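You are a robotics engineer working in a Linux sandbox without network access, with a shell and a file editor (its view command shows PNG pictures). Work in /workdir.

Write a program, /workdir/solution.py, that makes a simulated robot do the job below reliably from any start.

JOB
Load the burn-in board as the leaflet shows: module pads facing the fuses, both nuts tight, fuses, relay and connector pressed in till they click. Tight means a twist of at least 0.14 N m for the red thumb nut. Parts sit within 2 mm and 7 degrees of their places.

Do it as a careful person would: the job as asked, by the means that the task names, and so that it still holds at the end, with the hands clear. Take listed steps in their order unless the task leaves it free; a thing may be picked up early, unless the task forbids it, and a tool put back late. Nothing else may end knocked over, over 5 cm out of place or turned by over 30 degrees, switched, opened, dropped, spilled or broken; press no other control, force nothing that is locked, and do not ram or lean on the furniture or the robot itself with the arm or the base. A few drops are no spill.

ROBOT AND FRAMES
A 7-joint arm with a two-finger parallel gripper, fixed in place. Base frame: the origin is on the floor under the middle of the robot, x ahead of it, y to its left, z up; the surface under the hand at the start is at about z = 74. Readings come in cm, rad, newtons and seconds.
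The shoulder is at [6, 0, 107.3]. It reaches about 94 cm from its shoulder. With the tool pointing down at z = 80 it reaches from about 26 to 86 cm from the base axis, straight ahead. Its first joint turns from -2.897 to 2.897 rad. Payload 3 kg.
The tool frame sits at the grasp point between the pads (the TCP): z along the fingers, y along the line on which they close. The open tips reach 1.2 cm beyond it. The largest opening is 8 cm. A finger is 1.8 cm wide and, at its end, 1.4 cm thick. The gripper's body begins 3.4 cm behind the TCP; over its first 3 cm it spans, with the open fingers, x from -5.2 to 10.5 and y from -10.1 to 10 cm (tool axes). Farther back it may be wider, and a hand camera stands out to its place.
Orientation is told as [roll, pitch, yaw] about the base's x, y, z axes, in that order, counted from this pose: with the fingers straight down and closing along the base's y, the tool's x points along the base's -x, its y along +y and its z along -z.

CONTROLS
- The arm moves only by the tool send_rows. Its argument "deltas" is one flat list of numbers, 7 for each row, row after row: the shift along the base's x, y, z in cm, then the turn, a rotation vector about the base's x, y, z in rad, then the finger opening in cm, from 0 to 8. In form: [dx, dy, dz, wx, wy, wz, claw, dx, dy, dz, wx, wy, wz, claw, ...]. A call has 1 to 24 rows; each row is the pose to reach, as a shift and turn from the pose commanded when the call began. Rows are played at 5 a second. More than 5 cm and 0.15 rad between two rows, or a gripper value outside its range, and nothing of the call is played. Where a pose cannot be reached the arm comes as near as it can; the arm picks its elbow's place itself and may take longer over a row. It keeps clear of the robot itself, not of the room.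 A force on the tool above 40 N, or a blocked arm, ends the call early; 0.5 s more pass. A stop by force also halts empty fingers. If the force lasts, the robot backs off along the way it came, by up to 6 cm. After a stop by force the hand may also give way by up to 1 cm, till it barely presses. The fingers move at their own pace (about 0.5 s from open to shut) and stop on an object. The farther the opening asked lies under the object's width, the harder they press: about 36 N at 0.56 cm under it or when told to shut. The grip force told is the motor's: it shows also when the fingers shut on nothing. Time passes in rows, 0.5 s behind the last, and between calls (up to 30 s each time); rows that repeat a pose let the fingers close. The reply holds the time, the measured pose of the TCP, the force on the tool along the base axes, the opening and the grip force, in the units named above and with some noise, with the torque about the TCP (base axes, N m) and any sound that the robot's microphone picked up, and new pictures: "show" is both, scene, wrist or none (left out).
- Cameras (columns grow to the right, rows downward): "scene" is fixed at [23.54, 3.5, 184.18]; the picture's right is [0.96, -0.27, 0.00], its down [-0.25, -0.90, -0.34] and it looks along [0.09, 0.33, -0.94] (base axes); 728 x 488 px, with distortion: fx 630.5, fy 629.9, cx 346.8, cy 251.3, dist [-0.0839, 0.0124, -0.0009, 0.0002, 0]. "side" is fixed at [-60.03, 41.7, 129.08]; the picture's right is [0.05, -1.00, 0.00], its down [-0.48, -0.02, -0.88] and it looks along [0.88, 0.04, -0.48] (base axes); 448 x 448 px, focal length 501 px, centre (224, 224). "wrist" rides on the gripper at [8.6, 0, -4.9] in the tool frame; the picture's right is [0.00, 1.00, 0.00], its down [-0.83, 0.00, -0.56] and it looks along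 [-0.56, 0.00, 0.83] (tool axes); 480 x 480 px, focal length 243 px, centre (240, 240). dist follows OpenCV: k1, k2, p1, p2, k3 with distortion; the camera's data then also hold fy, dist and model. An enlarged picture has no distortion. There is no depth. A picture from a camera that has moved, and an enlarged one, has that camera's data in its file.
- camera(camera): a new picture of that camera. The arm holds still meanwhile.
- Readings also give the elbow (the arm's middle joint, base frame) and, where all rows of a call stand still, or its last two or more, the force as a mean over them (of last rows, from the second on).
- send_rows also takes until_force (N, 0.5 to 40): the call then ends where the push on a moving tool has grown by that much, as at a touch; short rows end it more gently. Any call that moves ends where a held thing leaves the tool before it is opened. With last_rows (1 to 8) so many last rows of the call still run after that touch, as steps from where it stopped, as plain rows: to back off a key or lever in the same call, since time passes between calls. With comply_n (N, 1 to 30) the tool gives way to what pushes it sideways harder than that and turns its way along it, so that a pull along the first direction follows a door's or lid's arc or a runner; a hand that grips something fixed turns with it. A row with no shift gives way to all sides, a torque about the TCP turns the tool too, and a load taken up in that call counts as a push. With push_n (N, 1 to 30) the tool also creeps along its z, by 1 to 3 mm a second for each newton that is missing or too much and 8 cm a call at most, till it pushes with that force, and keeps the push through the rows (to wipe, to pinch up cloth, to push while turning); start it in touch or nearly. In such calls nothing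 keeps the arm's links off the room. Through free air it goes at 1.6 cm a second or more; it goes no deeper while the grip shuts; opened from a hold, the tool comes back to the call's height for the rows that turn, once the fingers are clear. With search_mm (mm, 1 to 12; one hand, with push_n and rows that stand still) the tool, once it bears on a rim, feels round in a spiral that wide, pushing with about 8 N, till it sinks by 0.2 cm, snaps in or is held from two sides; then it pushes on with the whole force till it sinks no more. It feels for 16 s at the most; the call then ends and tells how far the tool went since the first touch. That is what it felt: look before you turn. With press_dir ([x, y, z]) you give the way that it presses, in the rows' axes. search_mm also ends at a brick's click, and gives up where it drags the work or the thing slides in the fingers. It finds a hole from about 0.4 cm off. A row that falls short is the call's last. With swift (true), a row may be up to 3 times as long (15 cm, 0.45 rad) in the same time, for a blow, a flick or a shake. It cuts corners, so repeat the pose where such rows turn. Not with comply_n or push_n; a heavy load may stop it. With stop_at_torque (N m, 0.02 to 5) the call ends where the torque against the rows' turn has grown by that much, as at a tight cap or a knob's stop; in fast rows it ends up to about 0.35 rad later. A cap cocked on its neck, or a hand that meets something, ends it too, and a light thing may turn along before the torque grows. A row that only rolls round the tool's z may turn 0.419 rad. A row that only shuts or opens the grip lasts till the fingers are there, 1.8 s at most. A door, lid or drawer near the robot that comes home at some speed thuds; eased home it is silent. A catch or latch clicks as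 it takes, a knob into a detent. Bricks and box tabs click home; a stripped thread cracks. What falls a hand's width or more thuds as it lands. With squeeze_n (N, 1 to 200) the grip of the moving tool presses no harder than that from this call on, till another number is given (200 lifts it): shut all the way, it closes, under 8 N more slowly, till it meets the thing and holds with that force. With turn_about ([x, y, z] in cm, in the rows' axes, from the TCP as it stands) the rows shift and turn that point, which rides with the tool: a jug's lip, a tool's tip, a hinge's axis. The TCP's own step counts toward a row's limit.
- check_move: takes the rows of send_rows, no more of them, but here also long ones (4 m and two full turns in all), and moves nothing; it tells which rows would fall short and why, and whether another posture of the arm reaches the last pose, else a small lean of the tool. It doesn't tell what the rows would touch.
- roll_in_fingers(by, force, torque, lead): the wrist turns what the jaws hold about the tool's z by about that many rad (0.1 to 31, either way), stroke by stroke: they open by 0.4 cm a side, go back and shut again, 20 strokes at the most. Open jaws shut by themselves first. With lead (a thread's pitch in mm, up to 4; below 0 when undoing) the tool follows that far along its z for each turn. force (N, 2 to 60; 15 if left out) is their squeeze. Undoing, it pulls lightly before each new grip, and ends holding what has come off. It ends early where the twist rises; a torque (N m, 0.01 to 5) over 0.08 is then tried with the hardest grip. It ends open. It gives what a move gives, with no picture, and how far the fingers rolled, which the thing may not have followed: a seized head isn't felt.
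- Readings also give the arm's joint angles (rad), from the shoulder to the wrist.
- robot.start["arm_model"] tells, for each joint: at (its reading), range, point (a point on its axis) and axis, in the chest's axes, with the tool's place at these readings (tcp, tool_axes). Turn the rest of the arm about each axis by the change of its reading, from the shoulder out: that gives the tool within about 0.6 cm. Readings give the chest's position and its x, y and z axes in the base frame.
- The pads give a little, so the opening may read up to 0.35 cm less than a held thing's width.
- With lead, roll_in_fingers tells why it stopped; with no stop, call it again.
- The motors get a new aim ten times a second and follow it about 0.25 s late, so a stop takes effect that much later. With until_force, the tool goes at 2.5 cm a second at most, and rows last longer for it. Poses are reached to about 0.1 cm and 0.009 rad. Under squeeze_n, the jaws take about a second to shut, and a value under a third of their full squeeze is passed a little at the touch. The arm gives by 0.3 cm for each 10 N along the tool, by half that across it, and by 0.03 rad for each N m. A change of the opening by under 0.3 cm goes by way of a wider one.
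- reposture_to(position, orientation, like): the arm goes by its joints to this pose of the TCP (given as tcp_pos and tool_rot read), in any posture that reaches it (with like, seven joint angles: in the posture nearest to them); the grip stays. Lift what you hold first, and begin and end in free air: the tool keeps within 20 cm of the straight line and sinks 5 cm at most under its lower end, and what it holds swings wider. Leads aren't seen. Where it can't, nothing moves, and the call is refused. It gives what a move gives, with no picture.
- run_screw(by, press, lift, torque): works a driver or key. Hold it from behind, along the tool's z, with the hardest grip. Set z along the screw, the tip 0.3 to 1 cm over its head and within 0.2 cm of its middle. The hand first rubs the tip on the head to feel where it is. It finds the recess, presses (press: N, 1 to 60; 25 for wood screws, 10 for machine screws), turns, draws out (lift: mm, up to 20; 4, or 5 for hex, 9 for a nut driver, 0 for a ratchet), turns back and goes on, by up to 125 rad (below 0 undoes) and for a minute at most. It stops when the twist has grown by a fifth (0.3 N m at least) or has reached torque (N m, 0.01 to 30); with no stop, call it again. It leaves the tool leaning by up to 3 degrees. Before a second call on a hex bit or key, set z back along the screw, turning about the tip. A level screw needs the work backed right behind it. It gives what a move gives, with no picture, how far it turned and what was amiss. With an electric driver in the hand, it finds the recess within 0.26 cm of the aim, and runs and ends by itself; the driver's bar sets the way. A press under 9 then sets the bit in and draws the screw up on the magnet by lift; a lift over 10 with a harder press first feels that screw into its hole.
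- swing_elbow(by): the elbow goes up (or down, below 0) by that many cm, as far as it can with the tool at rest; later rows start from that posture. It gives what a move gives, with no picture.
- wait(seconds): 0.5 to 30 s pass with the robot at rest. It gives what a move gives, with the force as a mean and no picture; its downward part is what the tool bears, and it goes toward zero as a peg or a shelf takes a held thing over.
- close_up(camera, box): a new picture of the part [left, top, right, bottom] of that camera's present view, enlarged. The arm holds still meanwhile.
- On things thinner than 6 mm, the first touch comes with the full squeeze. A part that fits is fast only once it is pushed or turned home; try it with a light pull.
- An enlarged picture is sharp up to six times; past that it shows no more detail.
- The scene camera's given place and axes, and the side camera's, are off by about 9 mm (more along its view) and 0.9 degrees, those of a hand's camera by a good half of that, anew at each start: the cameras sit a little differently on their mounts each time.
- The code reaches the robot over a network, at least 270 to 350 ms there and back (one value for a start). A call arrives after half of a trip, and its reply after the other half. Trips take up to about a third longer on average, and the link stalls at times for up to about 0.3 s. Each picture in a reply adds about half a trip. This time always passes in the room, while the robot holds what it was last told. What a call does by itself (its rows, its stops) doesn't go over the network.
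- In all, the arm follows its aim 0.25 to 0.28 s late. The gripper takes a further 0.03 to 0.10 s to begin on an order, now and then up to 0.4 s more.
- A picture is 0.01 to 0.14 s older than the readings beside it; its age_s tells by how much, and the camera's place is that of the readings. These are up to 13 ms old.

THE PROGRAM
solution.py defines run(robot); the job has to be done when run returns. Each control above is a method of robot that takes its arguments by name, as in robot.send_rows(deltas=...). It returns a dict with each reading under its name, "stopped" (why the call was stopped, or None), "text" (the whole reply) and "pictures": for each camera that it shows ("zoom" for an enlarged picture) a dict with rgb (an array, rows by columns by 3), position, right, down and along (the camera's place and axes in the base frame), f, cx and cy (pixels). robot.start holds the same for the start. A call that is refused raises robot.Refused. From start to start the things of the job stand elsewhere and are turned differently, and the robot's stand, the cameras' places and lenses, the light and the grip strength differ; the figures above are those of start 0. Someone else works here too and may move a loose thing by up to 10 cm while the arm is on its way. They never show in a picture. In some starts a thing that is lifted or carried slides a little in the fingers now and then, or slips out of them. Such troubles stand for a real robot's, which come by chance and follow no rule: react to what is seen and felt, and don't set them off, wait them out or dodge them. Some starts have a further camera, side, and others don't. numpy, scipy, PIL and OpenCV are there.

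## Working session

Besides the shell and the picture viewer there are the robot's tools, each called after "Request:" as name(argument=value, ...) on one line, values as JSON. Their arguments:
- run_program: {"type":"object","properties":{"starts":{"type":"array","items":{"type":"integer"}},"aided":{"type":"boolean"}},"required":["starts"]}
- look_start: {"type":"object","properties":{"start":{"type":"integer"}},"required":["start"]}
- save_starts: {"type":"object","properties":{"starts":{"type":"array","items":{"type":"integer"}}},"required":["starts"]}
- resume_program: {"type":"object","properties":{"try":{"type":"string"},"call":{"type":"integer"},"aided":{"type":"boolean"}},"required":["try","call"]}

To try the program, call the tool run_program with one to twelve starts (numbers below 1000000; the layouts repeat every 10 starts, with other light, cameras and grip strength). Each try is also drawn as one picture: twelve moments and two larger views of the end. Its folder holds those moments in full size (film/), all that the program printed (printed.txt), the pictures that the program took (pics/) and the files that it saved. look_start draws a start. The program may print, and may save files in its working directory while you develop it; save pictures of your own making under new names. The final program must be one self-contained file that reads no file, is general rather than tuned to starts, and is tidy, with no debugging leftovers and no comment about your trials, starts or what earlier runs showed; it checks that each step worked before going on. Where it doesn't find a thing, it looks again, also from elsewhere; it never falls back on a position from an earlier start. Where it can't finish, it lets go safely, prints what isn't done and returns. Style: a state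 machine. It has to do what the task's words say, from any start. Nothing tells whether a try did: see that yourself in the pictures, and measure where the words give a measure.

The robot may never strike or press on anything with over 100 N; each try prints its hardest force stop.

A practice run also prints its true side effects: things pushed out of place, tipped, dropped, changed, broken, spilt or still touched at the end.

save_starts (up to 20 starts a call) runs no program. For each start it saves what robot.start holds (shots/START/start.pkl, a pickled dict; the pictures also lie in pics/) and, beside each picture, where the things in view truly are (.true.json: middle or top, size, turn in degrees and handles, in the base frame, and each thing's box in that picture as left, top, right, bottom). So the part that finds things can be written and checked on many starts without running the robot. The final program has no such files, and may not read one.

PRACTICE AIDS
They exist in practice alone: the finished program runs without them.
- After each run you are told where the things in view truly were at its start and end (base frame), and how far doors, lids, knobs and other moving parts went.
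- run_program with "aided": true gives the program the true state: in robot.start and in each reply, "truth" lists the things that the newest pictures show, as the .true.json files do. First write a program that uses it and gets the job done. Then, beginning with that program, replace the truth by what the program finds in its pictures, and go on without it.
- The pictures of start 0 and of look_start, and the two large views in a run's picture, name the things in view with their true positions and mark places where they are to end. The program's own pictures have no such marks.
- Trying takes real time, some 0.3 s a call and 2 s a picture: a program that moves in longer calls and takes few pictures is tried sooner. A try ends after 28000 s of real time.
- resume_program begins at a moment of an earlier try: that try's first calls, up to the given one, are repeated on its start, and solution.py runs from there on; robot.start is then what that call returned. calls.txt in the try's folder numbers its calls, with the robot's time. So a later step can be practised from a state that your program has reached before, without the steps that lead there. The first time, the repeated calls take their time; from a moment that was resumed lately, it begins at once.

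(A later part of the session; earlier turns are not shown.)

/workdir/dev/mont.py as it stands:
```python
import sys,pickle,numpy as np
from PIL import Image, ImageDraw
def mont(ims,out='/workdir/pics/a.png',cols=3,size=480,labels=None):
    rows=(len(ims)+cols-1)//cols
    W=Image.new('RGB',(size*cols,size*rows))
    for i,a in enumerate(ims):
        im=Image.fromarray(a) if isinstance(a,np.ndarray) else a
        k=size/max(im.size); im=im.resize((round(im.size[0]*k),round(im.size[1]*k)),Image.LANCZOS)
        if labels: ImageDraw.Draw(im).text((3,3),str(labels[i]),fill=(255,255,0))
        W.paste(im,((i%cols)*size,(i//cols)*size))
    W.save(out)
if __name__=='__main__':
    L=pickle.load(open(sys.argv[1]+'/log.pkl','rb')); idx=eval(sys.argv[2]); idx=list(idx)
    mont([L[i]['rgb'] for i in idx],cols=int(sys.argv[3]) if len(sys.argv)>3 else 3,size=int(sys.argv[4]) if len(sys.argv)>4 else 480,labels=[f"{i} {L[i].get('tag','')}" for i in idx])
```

```bash
cd /workdir; cat src/35_world.py src/40_arm.py
```

```text
# --------------------------------------------------------------------------------------- world

TABLE_COLOUR = np.array([128, 143, 150])


def white_balance(view, board):
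    """The gains that give the table before and behind the board its usual colour."""
    spots = np.array([(x, y, -BOARD_HEIGHT) for x in range(-12, 13) for y in (-16, -14, -12, 11, 13)])
    return TABLE_COLOUR / np.maximum(np.median(view.sample(view.project(board @ spots)[None])[0], axis=0), 30)


class Terrain:
    """How high the things stand over each spot of the table."""

    CELL = 0.1
    CORNER, SIZE = np.array([-75, -35]), np.array([1500, 800])

    def __init__(self, table, things, heights=None):
        self.table = table
        self.heights = np.zeros(self.SIZE, np.float32) if heights is None else heights.copy()
        self.widened = {}
        for shape, pose in things:
            self._add(shape, table.inv @ pose)

    def _cells(self, points):
        return np.clip(np.round((points[..., :2] - self.CORNER) / self.CELL).astype(int), 0, self.SIZE - 1)

    def _add(self, shape, pose):
        for index, corners in enumerate(shape.corners):
            cells = self._cells(pose @ corners)
            (x0, y0), (x1, y1) = cells.min(0), cells.max(0) + 1
            spots = np.moveaxis(np.mgrid[x0:x1, y0:y1], 0, -1) * self.CELL + self.CORNER
            origins = pose.inv @ np.concatenate([spots, np.full((*spots.shape[:2], 1), 100)], -1)
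            patch = self.heights[x0:x1, y0:y1]
            np.maximum(patch, 100 - shape.entry(index, origins, -pose.rot[2]), out=patch)

    def heights_within(self, margin):
        if margin not in self.widened:
            size = 2 * round(margin / self.CELL) + 1
            around = cv2.getStructuringElement(cv2.MORPH_ELLIPSE if margin < 1 else cv2.MORPH_RECT, (size, size))
            self.widened[margin] = cv2.dilate(self.heights, around)
        return self.widened[margin]

    def intrusion(self, points, margin):
        """How far the points would have to rise to lie over all that is within margin of them."""
        local = self.table.inv @ points
        return float((self.heights_within(margin)[tuple(self._cells(local).T)] - local[:, 2]).max())

    def floor(self, point):
        """The point on the surface that a small part would rest on there."""
        x, y = self._cells(self.table.inv @ point)
        patch = self.heights[max(x - 8, 0):x + 9, max(y - 8, 0):y + 9]
        return np.r_[point[:2], self.table.pos[2] + np.median(patch)]


class Part:
    """One of the parts: where it is, whether it is set in, and how often it has given trouble."""

    def __init__(self, kind, pose):
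        self.kind, self.pose = kind, pose
        self.installed, self.troubles = False, 0

    @property
    def middle(self):
        return self.pose @ self.kind.shape.middle


class World:
    """All that is known to be on the table."""

    def __init__(self, board):
        self.board = self.laid_board = board
        self.table = board.raised(-BOARD_HEIGHT)
        self.fixtures = {shape: board @ usual for shape, _, usual in FIXTURES}
        self.clutter, self.parts, self.refuted = [], [], []
        self.ground = self.lay_ground()

    def lay_ground(self):
        self.laid_board = self.board
        installed = [(part.kind.shape, part.pose) for part in self.parts if part.installed]
        return Terrain(self.table, [(BOARD, self.board), *self.fixtures.items(), *installed])

    def install(self, part):
        part.installed = True
        self.ground = self.lay_ground()

    def things(self, but=None):
        parts = [(part.kind.shape, part.pose) for part in self.parts if part is not but]
        return [(BOARD, self.board), *self.fixtures.items(), *parts]

    def terrain(self, but=None):
        parts = [(part.kind.shape, part.pose) for part in self.loose() if part is not but]
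        return Terrain(self.table, parts + self.clutter, self.ground.heights)

    def loose(self, kind=None):
        return [part for part in self.parts if not part.installed and kind in (None, part.kind)]

    def missing(self, kind):
        return kind.count - sum(part.kind is kind for part in self.parts)

    def move_board(self, board):
        """Take a new pose for the board, and for all that is set into it."""
        for part in self.parts:
            if part.installed:
                part.pose = board @ self.board.inv @ part.pose
        self.board = board
        if np.abs(self.laid_board.step_to(board) * (1, 1, 1, 10, 10, 10)).max() > 0.08:
            self.ground = self.lay_ground()

    def track_board(self, view, start=None):
        """Follow the board, which slides a little as it is worked on; tells whether it was seen."""
        start = start or self.board
        others = [(part.kind.shape, start @ self.board.inv @ part.pose if part.installed else part.pose)
                  for part in self.parts]
        board, share = fit([view], BOARD, start, SLIDING, (0.5, 0.3, 0.15, 0.1, 0.07), others)
        self.share = share
        if share > 0.5:
            self.move_board(board)
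        return share > 0.5

    def find_board(self, view):
        """Place the board anew from a picture of all of it; tells whether it was seen."""
        guesses = [self.board.nudged(np.r_[0, 0, 0, 0, 0, yaw]) for yaw in np.arange(-30, 31, 3) * DEG]
        return self.track_board(view) or self.track_board(view, search(view, BOARD, guesses, 12)[0][1])

    def find_fixtures(self, views):
        """Place the trays and the leaflet; tells whether all were seen."""
        shares = []
        for shape, mark, usual in FIXTURES:
            guesses = [(self.board @ usual).nudged(np.r_[0, 0, 0, 0, 0, yaw]) for yaw in np.arange(-24, 25, 2) * DEG]
            starts = [self.fixtures[shape], *(search(view, mark, guesses, 14)[0][1] for view in views if view.wide)]
            fits = [fit(views, shape, start, SLIDING, (2, 1, 0.5, 0.25, 0.12)) for start in starts]
            self.fixtures[shape], share = max(fits, key=lambda result: result[1])
            shares.append(share)
        self.ground = self.lay_ground()
        return min(shares) > 0.3

    def unexplained(self, view, colours):
        """For each colour the patches of it in a view that none of the known things accounts for."""
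        middle = view.at_height(view.size / 2, self.table.pos[2] + 1)
        scale = view.scale(middle)
        plan = Plan(view, middle, min(0.7 * view.size[0] / scale, 60), min(scale, 10), self.things())
        return {colour: blobs(plan, colour) for colour in colours}

    def best_poses(self, kind, rests, view, point, slack, count, known):
        """The few best (score, pose) of a part resting near a point, each in another rest or yaw."""
        floor = self.ground.floor(point)
        step = min(15 * DEG, 0.7 / kind.shape.radius)
        guesses = [kind.resting(turn(EZ * yaw) @ rest, floor) for rest in rests for yaw in kind.yaws(rest, step)]
        best = []
        for score, pose in search(view, kind.shape, guesses, slack, known):
            if all(kind.difference(pose, other)[1] > 0.5 for _, other in best):
                best.append((score, pose))
                if len(best) == count:
                    break
        return best

    def put_down(self, kind, pose):
        """The pose moved up or down onto the surface under it."""
        return kind.resting(pose.rot, self.ground.floor(pose @ kind.shape.middle))

    def sightings(self, view, kinds, rests, freedom):
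        """(merit, part) for each way to explain a patch of colour in a view as a missing part."""
        kinds = [kind for kind in kinds if self.missing(kind) and view.wide == (kind is PLATE)]
        patches = self.unexplained(view, {cue for kind in kinds for cue in kind.cues}) if kinds else {}
        known = self.things()
        for kind in kinds:
            radius, tried = kind.shape.radius, []
            for patch in (patch for cue in kind.cues for patch in patches[cue]):
                if not (radius ** 2 / 14 < patch.area < 8 * radius ** 2 and view.shows(view.project(patch.middle), 15)
                        and all(np.linalg.norm(patch.middle - other) > 0.6 * radius for other in tried)):
                    continue
                tried.append(patch.middle)
                poses = self.best_poses(kind, kind.rests[:rests], view, patch.middle, 0.8 + 0.5 * radius, 3, known)
                for score, pose in poses:
                    if score > max(0.5 * kind.contrast, 0.8 * poses[0][0]):
                        pose, share = fit([view], kind.shape, self.put_down(kind, pose), freedom,
                                          (0.5, 0.25, 0.12), known)
                        part = Part(kind, pose)
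                        doubt = sum(old.kind is kind and self.overlap(part, old) for old in self.refuted)
                        yield score * share / kind.contrast * 0.75 ** doubt, part

    def find_parts(self, views):
        """Add the missing parts that the views show: first those that plainly rest as usual."""
        for kinds, rests, freedom, least in (([PLATE], 1, FREE, 0.3), (KINDS, 1, SLIDING, 0.62),
                                             (KINDS, None, SLIDING, 0.5), (KINDS, None, ROCKING, 0.35)):
            found = [sighting for view in views for sighting in self.sightings(view, kinds, rests, freedom)]
            for merit, part in sorted(found, key=lambda sighting: -sighting[0]):
                if merit > least and self.missing(part.kind) and not any(self.overlap(part, old) for old in self.parts):
                    if part.kind is PLATE:
                        part.pose = fit(views, PLATE.shape, part.pose, FREE, (1, 0.5, 0.25, 0.12), self.things())[0]
                    self.parts.append(part)

    def locate(self, part, views):
        """Place a part exactly from close views in two directions; tells whether it is there."""
        kind, others = part.kind, self.things(but=part)
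        rests = kind.rests[:1 if kind is PLATE else None]
        starts = [self.put_down(kind, pose) for _, pose in self.best_poses(kind, rests, views[0], part.middle, 2.5, 4, others)]
        fits = [fit(views, kind.shape, start, FREE, (0.6, 0.4, 0.25, 0.15, 0.1), others) for start in (part.pose, *starts)]
        pose, share = max(fits, key=lambda result: result[1])
        part.share = share
        if share < 0.45:
            return False
        pose = kind.squared(pose, self.board.rot[:, 0])
        ups = [(same.rot.T @ rest[2]) for rest in kind.rests for same in kind.symmetries]
        up = pose.rot @ max(ups, key=lambda up: up @ pose.rot[2])
        resting = self.put_down(kind, pose.swung(align(up, EZ), pose @ kind.shape.middle))
        shift, angle = kind.difference(pose, resting)
        part.snap = f"{shift:.2f} {angle:.3f}"
        if shift < 0.12 and angle * kind.shape.radius < 0.12:
            pose = fit(views, kind.shape, resting, SLIDING, (0.12, 0.07), others)[0]
        part.pose = kind.squared(pose, self.board.rot[:, 0])
        return True

    def locate_in_hand(self, part, view):
        """Place a held part exactly, allowing for its having slid; tells whether it was seen."""
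        shape, others, axes = part.kind.shape, self.things(but=part), view.tool.rot.T
        sliding = np.block([[axes, np.zeros((3, 3))], [np.zeros(3), axes[1]]])
        level = np.r_[sliding[[0, 1, 3]], FREE[5:]] if part.kind is PLATE else sliding[[0, 1, 3]]
        pose, share = fit([view], shape, part.pose, level, (0.25, 0.15, 0.1, 0.06), others)
        if share < 0.45 or part.kind.difference(pose, part.pose)[0] > 0.13:
            starts = [part.pose.swung(turn(axes[1] * angle), view.tool.pos).shifted(axes[0] * x + axes[2] * z)
                      for x, z, angle in ((0, 0, 0), (0, 0.5, 0), (0.5, 0, 0), (-0.5, 0, 0), (0, 0, 0.3), (0, 0, -0.3))]
            fits = [fit([view], shape, start, sliding, (0.5, 0.3, 0.2, 0.1, 0.06), others) for start in starts]
            pose, share = max(fits, key=lambda result: result[1])
        part.share, part.snap = share, f"{(axes @ (pose @ shape.middle - part.middle)).round(2)} {(axes @ part.pose.step_to(pose)[3:]).round(3)}"
        if share > 0.4:
            part.pose = pose
        return share > 0.4

    @staticmethod
    def overlap(a, b):
        if np.linalg.norm(a.middle - b.middle) > a.kind.shape.radius + b.kind.shape.radius:
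            return False
        a, b = sorted((a, b), key=lambda part: part.kind.shape.radius)
        return np.mean(b.kind.shape.distance(b.pose.inv @ a.pose @ a.kind.points) < 0.15) > 0.2

    def find_clutter(self, views):
        """Keep the fingers off whatever else is brightly coloured, such as leads."""
        self.clutter = []
        for view in (view for view in views if not view.wide):
            for patches in self.unexplained(view, PAINTS).values():
                for patch in (patch for patch in patches if patch.area > 1.5):
                    shape = Shape(box("", 0, 0, *(patch.size + 0.6), -1, 0.3))
                    self.clutter.append((shape, flat_pose(*patch.middle, patch.yaw)))


# ----------------------------------------------------------------------------------------- arm

TOOL_DOWN = np.diag([-1.0, 1.0, -1.0])
CAMERA = Pose((8.6, 0, -4.96), np.array([(0, 1, 0), (-0.8268, 0, -0.5625), (-0.5625, 0, 0.8268)]).T)
CAMERA_FOCAL, CAMERA_SIZE = 242.6, 480
ROW_SHIFT, ROW_TURN, ROWS_A_CALL = 4.5, 0.14, 20
TWIST_MIDDLE = 0.785  # the middle of the last joint's range, as a yaw counted from the arm's own heading


def tool_rotation(yaw, lean=(0, 0, 0)):
    return turn(lean) @ turn(EZ * yaw) @ TOOL_DOWN


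def lean_and_yaw(rot):
    lean = align(-EZ, rot[:, 2])
    return turn_vector(lean), heading((lean.T @ rot @ TOOL_DOWN)[:, 0])


def nearest_turn(angle, near):
    return near + (angle - near + np.pi) % (2 * np.pi) - np.pi


class Waypoint(namedtuple("Waypoint", "pos lean yaw")):
    """A tool pose whose yaw keeps count of whole turns, so that the last joint stays in its range."""

    def at_least(self, z):
        return self._replace(pos=np.r_[self.pos[:2], max(self.pos[2], z)])


def rows_through(waypoints):
    """Poses a row apart along straight lines between waypoints, with a pause at each."""
    poses = []
    for start, end in zip(waypoints, waypoints[1:]):
        shift, lean, yaw = (b - a for a, b in zip(start, end))
        count = int(np.ceil(max(np.linalg.norm(shift) / ROW_SHIFT, (np.linalg.norm(lean) + abs(yaw)) / ROW_TURN) - 1e-3))
        poses += [Pose(start.pos + shift * t, tool_rotation(start.yaw + yaw * t, start.lean + lean * t))
                  for t in np.minimum(np.arange(1, count + 2) / max(count, 1), 1)] if count else []
    return poses


class Kinematics:
    """The arm's joints, to tell beforehand whether and how a pose can be reached."""

    def __init__(self, start):
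        model = start["arm_model"]
        chest = Pose(start["chest position"], np.array(start["chest axes"]).T)
        self.zero, self.limits = np.array(model["at"]), np.array(model["range"])
        self.points, self.axes = chest @ model["point"], unit(np.array(model["axis"]) @ chest.rot.T)
        self.tool = chest @ Pose(model["tcp"], np.array(model["tool_axes"]).T)
        self.shoulder = self.points[0]

    def forward(self, joints):
        """The tool's pose, and a point on and the direction of each joint's axis."""
        moved, points, axes = Pose(), [], []
        for angle, point, axis in zip(joints - self.zero, self.points, self.axes):
            points.append(moved @ point)
            axes.append(moved.rot @ axis)
            rot = turn(axis * angle)
            moved = moved @ Pose(point - rot @ point, rot)
        return moved @ self.tool, np.array(points), np.array(axes)

    def azimuth(self, point):
        return heading(point - self.shoulder)

    def distance(self, point):
        return float(np.linalg.norm((point - self.shoulder)[:2]))

    def solve(self, pose):
        """Joint angles for a pose, clear of the limits and in the arm's usual posture; or None."""
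        azimuth = self.azimuth(pose.pos - 20 * pose.rot[:, 2])
        twist = nearest_turn(lean_and_yaw(pose.rot)[1] - azimuth, TWIST_MIDDLE)
        low, high = self.limits[:, 0] + 0.1, self.limits[:, 1] - 0.1
        low[[2, 4]], high[[2, 4]] = (-0.6, -1.4), (0.6, 1.4)
        joints = np.clip([azimuth, 0.5, 0, 2.0, 0, 0.6, -twist], low, high)
        weight = np.array([1, 1, 1, 30, 30, 30])
        for _ in range(25):
            tool, points, axes = self.forward(joints)
            error = tool.step_to(pose) * weight
            if np.linalg.norm(error) < 0.05:
                return joints
            ease = np.array([1, 1, 0.3, 1, 1, 1, 1]) * np.where((joints <= low) | (joints >= high), 0.05, 1)
            slopes = np.c_[np.cross(axes, tool.pos - points), axes].T * weight[:, None] * ease
            step = ease * (slopes.T @ np.linalg.solve(slopes @ slopes.T + 2 * np.eye(6), error))
            joints = np.clip(joints + step / max(1, np.abs(step).max() / 0.4), low, high)
        return None


class Arm:
    """Moves and pictures, in absolute poses."""

    def __init__(self, robot):
        self.robot = robot
        self.reading = robot.start
        self.kinematics = Kinematics(robot.start)
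        self.mount, self.gain = Pose(), 1.0
        self.bias, self.biases = np.zeros(3), []
        self.aim = self.pose
        self.opening = min(self.width, 8.0)
        self.heard = ""

    @property
    def pose(self):
        rot = Rotation.from_euler("xyz", self.reading["tool_rot"]).as_matrix()
        return Pose(self.reading["tcp_pos"] + self.bias, rot @ TOOL_DOWN)

    @property
    def joints(self):
        return np.array(self.reading["joint angles"])

    @property
    def width(self):
        return self.reading["width"]

    @property
    def force(self):
        return np.array(self.reading.get("mean force", self.reading["ft_force"]))

    def call(self, control, **arguments):
        """Run a control that leaves the tool at a place of its own choosing."""
        self.reading = getattr(self.robot, control)(**arguments)
        self.aim = self.pose
        self.heard += str(self.reading.get("sound", ""))
        return self.reading

    def play(self, poses, **options):
        """Send poses as rows; gives the reason for a stop, or None."""
        for first in range(0, len(poses), ROWS_A_CALL):
            rows = poses[first:first + ROWS_A_CALL]
            deltas = [float(value) for pose in rows for value in (*self.aim.step_to(pose), self.opening)]
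            self.call("send_rows", deltas=deltas, **options)
            if self.reading["stopped"]:
                return self.reading["stopped"]
            if "push_n" not in options:
                self.aim = rows[-1]
        return None

    def line(self, goal, pace=ROW_SHIFT, **options):
        """Go straight from the commanded pose to a goal, by `pace` cm a row."""
        step = self.aim.step_to(goal)
        count = int(max(np.linalg.norm(step[:3]) / pace, np.linalg.norm(step[3:]) / ROW_TURN)) + 1
        return self.play([self.aim.nudged(step * row / count) for row in range(1, count + 1)], **options)

    def shift(self, height, pace=ROW_SHIFT, **options):
        return self.line(self.aim.raised(height), pace, **options)

    def through(self, waypoints):
        """Go through free air by way of waypoints."""
        stopped = self.play(rows_through(waypoints))
        lag = self.aim.step_to(self.pose)
        self.aim = self.aim.nudged(lag * (0.3 if np.linalg.norm(lag[:3]) < 1 else 1))
        return stopped

    def waypoint(self, pose, joints):
        """A pose as a waypoint, with the yaw on the turn that these joint angles give it."""
        lean, yaw = lean_and_yaw(pose.rot)
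        return Waypoint(pose.pos, lean, nearest_turn(yaw, self.kinematics.azimuth(pose.pos) - joints[6]))

    def settle(self, goal, tolerance, tries=4):
        """Work off the joints' stiction until the tool stands over the goal."""
        for _ in range(tries):
            error = self.pose.step_to(goal)
            twisted = np.linalg.norm(error[3:]) > 0.009
            if np.linalg.norm(error[:2]) < tolerance and abs(error[2]) < 3 * tolerance and not twisted:
                break
            self.play([self.aim.nudged(error * np.repeat([0.7, 0.7 * twisted], 3))])

    def grip(self, opening):
        self.opening = float(np.clip(opening, 0, 8))
        return self.play([self.aim])

    def look(self, point=None, half=None):
        """A picture from the hand, enlarged to show `half` cm to each side of a point."""
        if point is None:
            picture = self.robot.camera(camera="wrist")["pictures"]["wrist"]
        else:
            local = (self.pose @ CAMERA @ self.mount).inv @ point
            scale = CAMERA_FOCAL / max(local[2], 3.0)
            size = np.clip(half * scale, CAMERA_SIZE / 12, CAMERA_SIZE / 2)
            middle = np.clip(CAMERA_SIZE / 2 + local[:2] * scale, size, CAMERA_SIZE - size)
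            corners = [float(value) for value in (*(middle - size), *(middle + size))]
            picture = self.robot.close_up(camera="wrist", box=corners)["pictures"]["zoom"]
        view = View(picture, self.mount, self.gain)
        view.tool = view.told @ CAMERA.inv
        view.blockers = [(fingers(self.width), view.tool)]
        # The tool's reading is a little off from the camera's, by which all things are placed.
        self.biases.append(view.tool.pos - self.reading["tcp_pos"])
        self.bias = np.median(self.biases, axis=0)
        return view
```

```bash
cd /workdir; cat src/45_plan.py; cat dev/hook.py dev/build.py dev/st.py dev/lg.sh dev/t19.py dev/x_late.py
```

```text
# ------------------------------------------------------------------------------------ planning

PLAY = 0.7  # how much wider than a part the fingers open
MAX_LEAN = 62 * DEG
STAGING_MIDDLE, STAGING_HALF = (0, -3), (48, 14)  # the part of the table to lay things down on
HAND = np.concatenate([
    Shape(box("", 0, 0, 4.0, 20.4, -5.0, -3.4), box("", 0, 0, 6.4, 20.6, -10, -5.0), box("", -4.4, 0, 2.4, 7, -8.4, -4.5),
          box("", 6, 0, 7, 3, -10, -8), rod("", 0, 0, 10, -26, -10)).surface(1.0),
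    CAMERA @ Shape(box("", 0, 0.58, 2.5, 2.75, -3.6, -0.9)).surface(0.7)])
WRIST = unit(Shape(box("", 0, 0, 2, 2, -1, 1)).surface(0.5)) * 7

# Ways to bear on a hold: the room kept round the fingers, their shift along the tool's x, and a cost.
STANCES = [(margin, shift, extra + 0.6 * abs(shift))
           for margin, extra in ((0.35, 0), (0.15, 1)) for shift in (0, 0.3, -0.3, 0.6, -0.6, 0.9, -0.9)]

# The tool's pose in the part's frame, what it bears on, and where the part is to go.
Move = namedtuple("Move", "grasp hold target cost")


@lru_cache(maxsize=None)
def finger_points(*widths):
    return np.concatenate([fingers(width).surface(0.3) for width in widths])


@lru_cache(maxsize=None)
def approaches(kind):
    """All the holds and tool orientations, in the part's frame, that a kind of part can be taken with."""
    pairs = [(hold, turn(hold.axis * angle) @ np.c_[hold.across, closing, np.cross(hold.across, closing)])
             for hold in kind.holds for closing in (hold.axis, -hold.axis) for angle in np.arange(0, 360, 3) * DEG]
    return [hold for hold, _ in pairs], np.array([rot for _, rot in pairs])


def weakness(hold, grasp):
    """A cost for the pads bearing on too little of the part."""
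    cover = hold.cover(grasp)
    if hold.round:
        return np.inf if cover < 0.55 else 0
    return np.inf if cover * hold.area < 0.08 else max(0.35 / (cover * hold.area) - 0.5, 0)


class Planner:
    """Chooses grasps, viewpoints and routes that the arm reaches and that touch nothing."""

    def __init__(self, kinematics, terrain):
        self.kinematics, self.terrain = kinematics, terrain
        self.solved = {}

    def joints(self, tool):
        """The joint angles that reach a tool pose with the wrist clear of everything, or None."""
        key = (*np.round(tool.pos / 1.5), *np.round(tool.rot[:, 1:].ravel() * 30))
        if key not in self.solved:
            joints = self.kinematics.solve(tool)
            if joints is not None and self.terrain.intrusion(WRIST + self.kinematics.forward(joints)[1][4], 2) > 0:
                joints = None
            self.solved[key] = joints
        return self.solved[key]

    def reaches(self, tool):
        """Whether the arm can come straight down to a pose."""
        return all(self.joints(tool.raised(height)) is not None for height in (0, 4.5, 9))

    def headroom(self, tool, margin, cargo=()):
        """How far the hand, at any opening, and what it carries stay over the things below."""
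        points = np.concatenate([HAND, finger_points(0, 3, 6, 8)[::3], np.reshape(cargo, (-1, 3))])
        return -self.terrain.intrusion(tool @ points, margin)

    def vantage(self, point, poses):
        """The first of some poses that is free and in reach, swung about a point as far as needed."""
        axis = unit(np.cross(point - self.kinematics.shoulder, EZ)) * np.sign(self.kinematics.distance(point) - 45)
        for yaw in (0, 0.7, -0.7, 1.5, -1.5, 2.3, -2.3, np.pi):
            for lean in (0, 10, 20, 30, 42):
                for pose in poses:
                    pose = pose.swung(turn(axis * lean * DEG) @ turn(EZ * yaw), point)
                    if self.headroom(pose, 0.8) > 1.5 and self.joints(pose) is not None:
                        return pose
        return None

    def backed_off(self, kind, hold, grasp, pose, margin):
        """A grasp drawn up along the pads till the hand is clear with the part at a pose."""
        tool = pose @ grasp
        lift = max(self.terrain.intrusion(tool @ finger_points(hold.width, hold.width + PLAY), margin) + kind.clearance,
                   self.terrain.intrusion(tool @ HAND, 0.8) + 0.4, 0)
        up = pose.rot[2] - grasp.rot[:, 1] * (pose.rot[2] @ grasp.rot[:, 1])
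        return grasp.shifted(up * lift / (up @ up))

    def options(self, kind, pose, targets, facing, max_lean):
        """(cost, approach, target, stance) numbers for a move, cheapest first, before any check for room."""
        holds, rots = approaches(kind)
        ups = np.array([target.rot[2] for target, _ in targets])
        homeward = np.array([unit((self.kinematics.shoulder - target.pos) * (1, 1, 0)) @ target.rot for target, _ in targets])
        pick = np.arccos(np.clip(-rots[:, :, 2] @ pose.rot[2], -1, 1))[:, None]
        place = np.arccos(np.clip(-rots[:, :, 2] @ ups.T, -1, 1))
        costs = (np.array([hold.cost for hold in holds]) + 0.15 * (1 - rots[:, :, 0] @ (facing @ pose.rot)))[:, None]
        costs = costs + pick + 1.3 * place + 0.1 * (1 - rots[:, :, 0] @ homeward.T) + [cost for _, cost in targets]
        costs[(pick > MAX_LEAN) | (place > max_lean)] = np.inf
        costs = costs[..., None] + [stance[2] for stance in STANCES]
        order = np.flatnonzero(np.isfinite(costs))
        order = order[np.argsort(costs.flat[order])]
        return zip(costs.flat[order], *np.unravel_index(order, costs.shape))

    def plan(self, kind, pose, targets, facing, max_lean=MAX_LEAN, sway=0.0):
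        """The best move of a part to one of some (pose, cost) targets, or None.

        `facing` is the direction in which the tool's x had best point at the pick.
        """
        holds, rots = approaches(kind)
        best, picks = None, {}
        for cost, approach, number, stance in self.options(kind, pose, targets, facing, max_lean):
            limit = best.cost - 0.05 if best else np.inf
            if cost >= limit:
                break
            hold, target = holds[approach], targets[number][0]
            if (approach, stance) not in picks:
                picks[approach, stance] = self.pick(kind, hold, rots[approach], pose, *STANCES[stance][:2])
            grasp, weak = picks[approach, stance]
            if cost + weak >= limit:
                continue
            pointing = (target @ grasp).rot[:, 2]
            ease = np.clip(angle_between(pointing, -EZ) - 30 * DEG, 0, sway)
            if ease:
                target = kind.swayed(target, turn(unit(np.cross(pointing, -EZ)) * ease))
            grasp = self.backed_off(kind, hold, grasp, target, 0.15)
            cost += weakness(hold, grasp)
            if cost < limit and self.reaches(target @ grasp):
                if self.backed_off(kind, hold, grasp, pose, 0.15).step_to(grasp)[:3] @ pose.rot[2] > -0.02:
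                    best = Move(grasp, hold, target, cost)
        return best

    def pick(self, kind, hold, rot, pose, margin, shift):
        """The deepest grasp from one direction on a part where it lies, and a cost for its weakness."""
        grasp = self.backed_off(kind, hold, Pose(hold.centre + rot @ (shift, 0, PAD / 2 - TIP), rot), pose, margin)
        weak = weakness(hold, grasp)
        return grasp, weak if weak < np.inf and self.reaches(pose @ grasp) else np.inf

    def pinching(self, kind, pose, targets):
        """The move that takes a flat fuse by its top end, to be set in once it is swung upright; or None."""
        hold, moves = kind.holds[0], []
        for grasp in (same @ PINCH @ spin for same in kind.symmetries for spin in kind.symmetries):
            tool, swung = pose @ grasp, grasp.swung(align(grasp.rot[:, 2], -EZ), PIVOT)
            if angle_between(tool.rot[:, 2], -EZ) > 0.2 or not self.reaches(tool):
                continue
            if np.linalg.norm(self.backed_off(kind, hold, grasp, pose, 0.2).pos - grasp.pos) < 0.08:
                for target, _ in targets:
                    # The blade, which now points the way the pads have turned it, has to face the plate.
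                    if (target @ swung).rot[:, 0] @ targets[0][0].rot[:, 1] * grasp.rot[2, 0] < 0 and self.reaches(target @ swung):
                        moves.append(Move(grasp, hold, target, 1 - grasp.rot[2, 0]))
        return min(moves, key=lambda move: move.cost, default=None)

    def spots(self):
        """A few places on the table, roomy and in easy reach, to lay a part down on."""
        table, step = self.terrain.table, 5
        room = cv2.distanceTransform(np.uint8(self.terrain.heights < 0.05), cv2.DIST_L2, 3)[::step, ::step]
        flat = np.moveaxis(np.indices(room.shape), 0, -1) * step * Terrain.CELL + Terrain.CORNER
        points = table @ np.dstack([flat, np.zeros(room.shape)])
        reach = np.linalg.norm((points - self.kinematics.shoulder)[..., :2], axis=-1)
        merit = np.minimum(room * Terrain.CELL, 5.5) - 0.08 * np.abs(reach - 50) - 0.01 * np.abs(flat[..., 0])
        merit[(np.abs(flat - STAGING_MIDDLE) > STAGING_HALF).any(-1) | (room * Terrain.CELL < 3)] = -np.inf
        for _ in range(3):
            best = np.unravel_index(merit.argmax(), merit.shape)
            if merit[best] > -np.inf:
                yield points[best]
            merit[np.linalg.norm(flat - flat[best], axis=-1) < 12] = -np.inf

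    def staging(self, kind, pose, facing):
        """A move that rests a part as usual in the open, or else lays it so that this can follow."""
        table, spots = self.terrain.table, list(self.spots())
        for rest in kind.rests[:1] + sorted(kind.rests[1:], key=tilt):
            for spot in spots:
                outward = unit((spot - self.kinematics.shoulder) * (1, 1, 0))
                staged = [kind.resting(table.rot @ turn(EZ * yaw) @ rest, spot) for yaw in kind.yaws(rest, 30 * DEG)]
                # The hand leans best towards the robot, so a lying part's top is to point away from it.
                targets = [(place @ same, 3 * (1 - place.rot[:, 2] @ outward)) for place in staged for same in kind.symmetries]
                move = self.plan(kind, pose, targets, facing, sway=kind.sway)
                if move:
                    return move
        return None

    def route(self, start, goal, cargo):
        """Waypoints between two: up as far as needed, across clear of the leaflet and the arm's base, and down."""
        table, shoulder, found = self.terrain.table, self.kinematics.shoulder, []
        middle = Waypoint(*((a + b) / 2 for a, b in zip(start, goal)))
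        depth = (table.inv @ middle.pos)[1]
        least = min(40, np.linalg.norm(start.pos - goal.pos))
        for shift in {0, np.clip(depth + 2, 0, 12), np.clip(depth + 12, 0, 25)}:
            via = middle.pos - shift * table.rot[:, 1]
            via += unit((via - shoulder) * (1, 1, 0)) * max(least - self.kinematics.distance(via), 0)
            path = [start, goal] if np.allclose(via, middle.pos) else [start, middle._replace(pos=via), goal]
            needed = [(pose.pos[2], 1.2 - self.headroom(pose, 2, cargo)) for pose in rows_through(path)]
            cruise = max((z + lift for z, lift in needed if lift > 0), default=0)
            path = [start, *(point.at_least(cruise) for point in path), goal]
            found.append((len(rows_through(path)), shift, path))
        return min(found)[2]
import pickle,time,io,base64,traceback,builtins,zlib
_G={id(o):(n,) for n,o in list(globals().items()) if isinstance(o,(Shape,Kind))}
for _i,_k in enumerate(KINDS):
    _G[id(_k)]=('K',_i); _G[id(_k.shape)]=('KS',_i)
    for _j,_h in enumerate(_k.holds): _G[id(_h)]=('H',_i,_j)
for _i,_s in enumerate(STEPS): _G[id(_s)]=('S',_i)
def _back(t):
    return KINDS[t[1]] if t[0]=='K' else KINDS[t[1]].shape if t[0]=='KS' else KINDS[t[1]].holds[t[2]] if t[0]=='H' else STEPS[t[1]] if t[0]=='S' else globals()[t[0]]
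class _P(pickle.Pickler):
    def persistent_id(s,o):
        if isinstance(o,type) and globals().get(o.__name__) is o: return (o.__name__,)
        if isinstance(o,(Terrain,Planner)) or o is _S.get('robot',0): return ('_NONE',)
        return _G.get(id(o))
    def reducer_override(s,o):
        if isinstance(o,tuple) and hasattr(o,'_fields'): return type(o),tuple(o)
        if type(o).__name__ in('Pose','Part','World','Arm','Job','Kinematics','Shape','Move') and not isinstance(o,type):
            d=dict(o.__dict__)
            if isinstance(o,Arm): d['reading']={k:v for k,v in d['reading'].items() if k not in('pictures','arm_model')}
            return object.__new__,(type(o),),d
        return NotImplemented
class _U(pickle.Unpickler):
    def persistent_load(s,t): return _back(t)
_NONE=None; _S={'n':0,'pics':0,'bad':0}; _LOG=[]; _ST=[]
def _dumps(o):
    b=io.BytesIO(); _P(b,4).dump(o); return b.getvalue()
def _loads(b): return _U(io.BytesIO(b)).load()
def log(*a): _LOG.append(' '.join(str(x) for x in a))
class _Robot:
    def __init__(s,r): s._r=r; s.start=r.start; s.Refused=r.Refused
    def __getattr__(s,name):
        def f(**k):
            job=_S.get('job'); opts={a:(np.round(b,2).tolist() if not isinstance(b,str) else b) for a,b in k.items() if a not in('deltas','box','camera')}
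            try: r=getattr(s._r,name)(**k)
            except s._r.Refused as e:
                log('   REFUSED',name,opts,e); raise
            _S['n']+=1
            if name in('camera','close_up'):
                _S['pics']+=1; _ST.append(('pic',_S['n'],_S['pics'],_S.get('state'),_dumps(job))); log(f"   {_S['n']} pic {_S['pics']}")
            elif 'tcp_pos' in r and job:
                B=job.world.board if job.world else Pose(); d=np.reshape(k.get('deltas',[0]*7),(-1,7))
                extra={a:b for a,b in r.items() if a not in('stopped','clock','tcp_pos','tool_rot','ft_force','ft_torque','width','finger_force','joint angles','elbow','chest position','chest axes','text','pictures','mean force','truth') and not a.startswith(('joints allow','stopped in'))}
                log(f"   {_S['n']} t{r['clock']:.0f}",name if name!='send_rows' else f"r{len(d)} {(d[-1,:3]@B.rot).round(2).tolist()}",opts or '','->',('err '+str(((r['tcp_pos']+job.arm.bias-job.seated.pos)@B.rot).round(2).tolist()) if _S['state'] in('insert','tighten','press') and job.held is not None else (B.inv@(r['tcp_pos']+job.arm.bias)).round(2).tolist()),'F',(np.array(r.get('mean force',r['ft_force']))@B.rot).round(1).tolist(),'w',r['width'],(r['stopped'] or '').replace('the force on the tool changed by as much as was asked','TOUCH')[:150].split('; the commanded')[0],extra or '')
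            return r
        return f
def _wrap(name):
    f=getattr(Job,name)
    def g(self):
        _S['state']=name; _ST.append(('state',_S['n'],_S['pics'],name,_dumps(self))); t=time.process_time()
        log(f"== {name} @{_S['n']} {self.slot.name if self.slot else ''}")
        if STOP(self,name): return None
        try: return f(self)
        except (Setback,_S['robot'].Refused) as e: log('   SETBACK',e); _S['bad']+=1; raise
        finally:
            B=self.world.board if self.world else Pose(); p=self.part
            if name in('inspect','verify','carry','lay_down','swing_upright') and p: log('   part',(B.inv@p.middle).round(2).tolist(),'tilt',round(tilt(p.pose.rot)/DEG,1),'share',round(getattr(p,'share',0),2),getattr(p,'snap',''),*(('board',round(getattr(self.world,'share',0),2),((B.pos-self.world.table.pos)@B.rot)[:2].round(2)) if name!='inspect' else ()))
            if name=='inspect' and self.move:
                m=self.move; log('   move',self.onward.__name__,'cost',round(m.cost,2),'lean',[round(angle_between((q@m.grasp).rot[:,2],-EZ)/DEG) for q in (p.pose,m.target)],'area',round(m.hold.cover(m.grasp)*m.hold.area,2),'tool',(B.inv@p.pose@m.grasp).pos.round(2).tolist(),(B.inv@m.target@m.grasp).pos.round(2).tolist())
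            if name=='survey': log('   missing',[k.name for k in KINDS if self.world.missing(k)],'mount',Pose().step_to(self.arm.mount).round(4),'board',B.pos.round(2),round(heading(B.rot[:,0])/DEG,2),'bias',self.arm.bias.round(3))
            if time.process_time()-t>4: log('   cpu',round(time.process_time()-t,1))
    g.__name__=name; setattr(Job,name,g)
def STOP(job,name): return False
RESUME=None
def PREP(job): pass
_STATES='find_board calibrate survey look_nearby choose inspect pick lay_down swing_upright carry follow_board insert tighten press verify recover put_back review finish nudge clear_way'.split()
def run(robot):
    for n in _STATES:
        if hasattr(Job,n): _wrap(n)
    rob=_S['robot']=_Robot(robot); t0=time.time()
    if RESUME:
        _S['n'],name,b=RESUME; job=_loads(zlib.decompress(base64.b64decode(b))); job.arm.robot=rob
        if job.world and 'table' not in job.world.__dict__: job.world.table=job.world.board.raised(-BOARD_HEIGHT)
        if job.world: job.world.ground=job.world.lay_ground(); job.replan(job.part if job.held is not None else None)
        state=getattr(job,name)
    else: job=Job(rob); state=job.find_board
    _S['job']=job
    try:
        state=PREP(job) or state; job.run(state)
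    except Exception: log(traceback.format_exc()); print(traceback.format_exc()[-1200:])
    print('real',round(time.time()-t0),'sim',job.arm.reading['clock'],'calls',_S['n'],'pics',_S['pics'],'done',len(job.done))
    open('log.txt','w').write('\n'.join(_LOG)+'\n'); pickle.dump(_ST,open('states.pkl','wb'))
"""build.py [dev] [stop=EXPR] [resume=RUN:CALL] [extra.py ...]"""
import sys,glob,pickle,zlib,base64
s=''.join(open(f).read().strip('\n')+'\n\n\n' for f in sorted(glob.glob('/workdir/src/*.py'))).rstrip()+'\n'
if sys.argv[1:]: s+='\n\n'+open('/workdir/dev/hook.py').read()
for f in sys.argv[1:]:
    if f.startswith('stop='): s+=f'\ndef STOP(job,name): return {f[5:]}\n'
    elif f.startswith('resume='):
        r,c=f[7:].split(':')[:2]; d=glob.glob(f'/workdir/runs/{r}*')[0]; L=[e for e in pickle.load(open(d+'/states.pkl','rb')) if e[0]=='state' and e[1]==int(c)]
        e=([e for e in L if e[3]==f[7:].split(':')[-1]] or L)[0]; print(d,e[3])
        s+=f'\nRESUME=({e[1]},{e[3]!r},{base64.b64encode(zlib.compress(e[4]))!r})\n'
    elif f!='dev': s+='\n\n'+open(f).read()
compile(s,'solution.py','exec'); open('/workdir/solution.py','w').write(s)
from common import *
import json
from PIL import Image
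exec(open('/workdir/dev/hook.py').read(),globals())
def rdir(run): return glob.glob(f'/workdir/runs/{run}*')[0]
def entries(run): return pickle.load(open(rdir(run)+'/states.pkl','rb'))
def revive(e,full=True):
    j=_loads(e[4])
    if j.world and 'table' not in j.world.__dict__: j.world.table=j.world.board.raised(-BOARD_HEIGHT)
    if j.world and full: j.world.ground=j.world.lay_ground(); j.replan()
    return j
def state(run,call,name=None): return revive([e for e in entries(run) if e[0]=='state' and e[1]==call and name in(None,e[3])][0])
def pics(run,names=None,full=False):
    """(entry, job, view) for each picture"""
    F=[f for f in sorted(glob.glob(rdir(run)+'/pics/*.json')) if '/000_' not in f and 'true' not in f]; E=[e for e in entries(run) if e[0]=='pic']
    for e,f in zip(E,F[len(F)-len(E):]):
        if names and e[3] not in names: continue
        j=revive(e,full); d=json.load(open(f)); d['rgb']=np.array(Image.open(f[:-5]+'.png').convert('RGB'))
        v=View(d,j.arm.mount,j.arm.gain); v.tool=v.told@CAMERA.inv; v.blockers=[(fingers(j.arm.width),v.tool)]; yield e,j,v
#!/bin/bash
# lg.sh RUN [states regex] : the log with call details only for these states
awk -v re="^== (${2:-insert|tighten|press|lay_down|recover})" '/^== /{show=($0~re); if($0!~/^== (choose|carry|verify)/||show)print; next} / pic [0-9]+$/{next} show||/^   (part|move|SETBACK|REFUSED|missing|cpu)|^[A-Z]|^  File/{print}' /workdir/runs/$1*/log.txt | sed "s/{'until_force': \([0-9.]*\)}/u\1/; s/stopped in row [0-9]*: //; s/, /,/g" | cut -c1-${3:-170}
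from st import *
P=list(pics('016'))
G=[];cur=[]
for e,j,v in P:
    if j.slot and j.slot.kind is NUT and e[3]=='inspect':
        cur.append(v)
        if len(cur)==2: G.append([cur,j.world.put_down(NUT,NUT.squared(j.part.pose,EX))]); cur=[]
for g in G:
    g[1]=Pose(g[1].pos); g[1]=fit(g[0],NUT.shape,g[1],SLIDING,(.5,.3,.2,.1))[0]; print(g[1].pos)
def nut(d=2.2,d2=2.02,h=1.4,b=.08,b2=.08,bore=.64): return Shape(rod('red',0,0,d,b2,h-b),rod('red',0,0,d2,0,h),rod('metal',0,0,bore,-.001,h+.001))
pfit(G,nut,defaults(nut),['d','h','b','b2','bore'],freedom=FREE[:2])
pfit(G,nut,defaults(nut),['d','h','bore'],freedom=FREE[:2])
S=[v for e,j,v in P if e[3]=='survey']; j=state('016',33)
print([(p.kind.name,(j.world.board.inv@p.middle).round(1).tolist()) for p in j.world.parts if p.kind not in (MODULE,HOOD)])
im=[np.clip(v.rgb,0,255).astype('u1') for v in S[6:]]; im=[cv2.resize(i,(400,400)) for i in im]+[np.zeros((400,400,3),'u1')]
cv2.imwrite('../pics/a.png',np.vstack([np.hstack(im[:3]),np.hstack(im[3:6])])[...,::-1])
def PREP(job):
    for s in STEPS[:15]: job.done.setdefault(s.name,None)
```

```bash
cd /workdir; cat dev/common.py; sed -i "s/pics('016')/pics('016',['survey','inspect'],full=False)/; s/j.world.put_down(NUT,NUT.squared(j.part.pose,EX))/revive(e).world.put_down(NUT,NUT.squared(j.part.pose,EX))/" dev/t19.py; cd dev; time python3 t19.py
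```

```text
import sys,pickle,glob,numpy as np,cv2
sys.path.insert(0,'/workdir/dev')
from mont import mont
for _f in sorted(glob.glob('/workdir/src/*.py')): exec(compile(open(_f).read(),_f,'exec'),globals())
np.set_printoptions(precision=3,suppress=True,linewidth=160)
def draw(view,things,reach=None,col=(255,0,255)):
    im=np.clip(view.rgb,0,255).astype('u1').copy()
    for shape,pose in things:
        o=find_outline(view,shape,pose,reach or 0.05)
        for p,w in zip(view.project(pose@o.points),o.weights): cv2.circle(im,tuple(int(round(a*8)) for a in p),6,col if w>0.2 else (0,255,255),-1,cv2.LINE_AA,3)
    return im
def pfit(views_poses,make,params,free,reaches=(0.3,0.2,0.1,0.07,0.05,0.05),freedom=LEVEL):
    """views_poses: list of [views,pose]; fits named params and poses"""
    params=dict(params); nf=len(freedom)
    for reach in reaches:
        shape=make(**params)
        O=[[find_outline(v,shape,p,reach) for v in vs] for vs,p in views_poses]
        w=np.concatenate([o.weights for os in O for o in os])
        def res(x):
            s=make(**{**params,**{k:params[k]+x[i] for i,k in enumerate(free)}}); out=[]
            for j,((vs,p),os) in enumerate(zip(views_poses,O)):
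                q=p.nudged(x[len(free)+nf*j:len(free)+nf*j+nf]@freedom)
                out+=[misfit(v,o._replace(points=s.on_edges(o.edges,o.fractions)),q) for v,o in zip(vs,os)]
            return np.concatenate(out)
        x=solve(res,len(free)+nf*len(views_poses),w,reach/3); r=res(x)
        for i,k in enumerate(free): params[k]+=x[i]
        for j,vp in enumerate(views_poses): vp[1]=vp[1].nudged(x[len(free)+nf*j:len(free)+nf*j+nf]@freedom)
    print({k:round(float(params[k]),3) for k in free},'med',np.median(abs(r[w>.2])).round(4),'share',np.mean((abs(r)<.035)&(w>.2)).round(2),[(p.pos,round(heading(p.rot[:,0])/DEG,2)) for _,p in views_poses][:3])
    return params
import inspect
def defaults(f): return {k:v.default for k,v in inspect.signature(f).parameters.items()}

def load(run):
    D=pickle.load(open(glob.glob(f'/workdir/runs/{run}*/log.pkl')[0],'rb')); V=[]
    mount=Pose(*D['mount'])
    import json
    J=[json.load(open(f)) for f in sorted(glob.glob(f'/workdir/runs/{run}*/pics/*.json')) if '/000_' not in f]
    for c,j in zip(D['L'],J):
        if len(J)==len(D['L']): c['told']=(j['position'],Rotation.from_matrix(np.array([j['right'],j['down'],j['along']]).T).as_matrix())
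        R=c['told'][1]; v=View(dict(rgb=c['rgb'],right=R[:,0],down=R[:,1],along=R[:,2],position=c['told'][0],f=c['f'],cx=c['c'][0]+.5,cy=c['c'][1]+.5),mount)
        v.tag=c['tag']; v.tool=Pose(*c['tool']); v.width=c['width']; v.blockers=[(fingers(c['width']),v.tool)]; V.append(v)
    B=Pose(*D['board'])
    if run in RUNS.values():
        import os
        f=f'/workdir/dev/cal_{run}.pkl'
        if not os.path.exists(f):
            m,b=calibrate([v for v in V if v.tag=='cal'],B); pickle.dump((m.pos,m.rot,b.pos,b.rot),open(f,'wb'))
        a=pickle.load(open(f,'rb')); mount=Pose(*a[:2]); B=Pose(*a[2:])
        for v in V: v.pose=v.told@mount
        pl=Plan(V[0],B@(0,-1,-1.42),20,3); q=B.inv@pl.points; m=pl.seen&(np.abs(q[...,1]+1)>11)&(np.abs(q[...,1]+1)<17)&(np.abs(q[...,0])<14)
        g=TABLE_COLOUR/np.median(V[0].sample(V[0].project(pl.points))[m],0)
        for v in V: v.rgb=(v.rgb*g).astype('f4')
    return V,B,mount,D
RUNS={s:('009' if s in(2,3) else '010')+f'_start{s}' for s in range(10)}
def true_board(B):
    yaw=round(heading(B.rot[:,0])/(np.pi/4))*np.pi/4; R=turn(EZ*yaw); p=R@np.round(R.T@B.pos); return flat_pose(p[0],p[1],75.42,yaw)

def world(s):
    V,B,M,D=load(RUNS[s]); W=World(B); d=pickle.load(open(f'/workdir/dev/world{s}.pkl','rb'))
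    W.fixtures={f[0]:Pose(*p) for f,p in zip(FIXTURES,d['fix'])}; W.ground=Terrain(W.table,[(BOARD,B),*W.fixtures.items()])
    W.parts=[Part(KINDS[k],Pose(p,r)) for k,p,r in d['parts']]; W.clutter=[(Shape(Piece(*c)),Pose(p,r)) for c,p,r in d['clutter']]
    return W,V
def truth(s):
    import json
    T={}
    for f in glob.glob(f'/workdir/shots/{s}/pics/*true.json')+glob.glob(f'/workdir/shots/{s+10}/pics/*true.json'):
        for t in json.load(open(f))['things']: T[tuple(t['centre'])]=t
    return list(T.values())
def crop(v,things,point,half=2.6,size=240,reach=.12,others=()):
    u=v.project(point); h=half*v.scale(point); k=size/(2*h)
    im=np.clip(cv2.warpAffine(v.rgb,np.array([[k,0,size/2-k*u[0]],[0,k,size/2-k*u[1]]]),(size,size),flags=cv2.INTER_CUBIC),0,255).astype('u1')
    for sh,p in things:
        o=find_outline(v,sh,p,reach,others)
        if not o.expected: continue
        for q,w,r in zip((v.project(p@o.points)-u)*k+size/2,o.weights,misfit(v,o,p)): cv2.circle(im,tuple(int(round(a*8)) for a in q),9,(255,0,255) if w>.2 and abs(r)<max(.035,1.2/v.scale(point)) else (0,255,255),-1,cv2.LINE_AA,3)
    return im
[ 41.954 -25.452  74.039]
[36.104  3.062 74.039]
[ 45.968 -29.995  74.042]
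[ 45.95  -30.129  74.039]
{'d': 2.203, 'h': 1.449, 'b': 0.101, 'b2': 0.091, 'bore': 0.668} med 0.0083 share 0.86 [(array([ 41.951, -25.474,  74.039]), 10.75), (array([36.092,  3.061, 74.039]), -6.81), (array([ 45.951, -29.985,  74.042]), 2.74)]
{'d': 2.199, 'h': 1.433, 'bore': 0.672} med 0.0084 share 0.86 [(array([ 41.952, -25.472,  74.039]), 10.75), (array([36.091,  3.061, 74.039]), -6.81), (array([ 45.952, -29.986,  74.042]), 2.74)]
[('plate', [34.7, 6.4, 0.9]), ('purple fuse', [18.0, 0.0, -0.7]), ('orange fuse', [18.2, -10.0, -0.7]), ('connector', [25.4, -18.9, -0.1]), ('red fuse', [39.1, -5.4, -0.7]), ('nut', [43.5, -11.1, -0.7]), ('nut', [14.9, -17.0, -0.7])]
real	0m7.202s
user	0m6.511s
sys	0m0.337s
```

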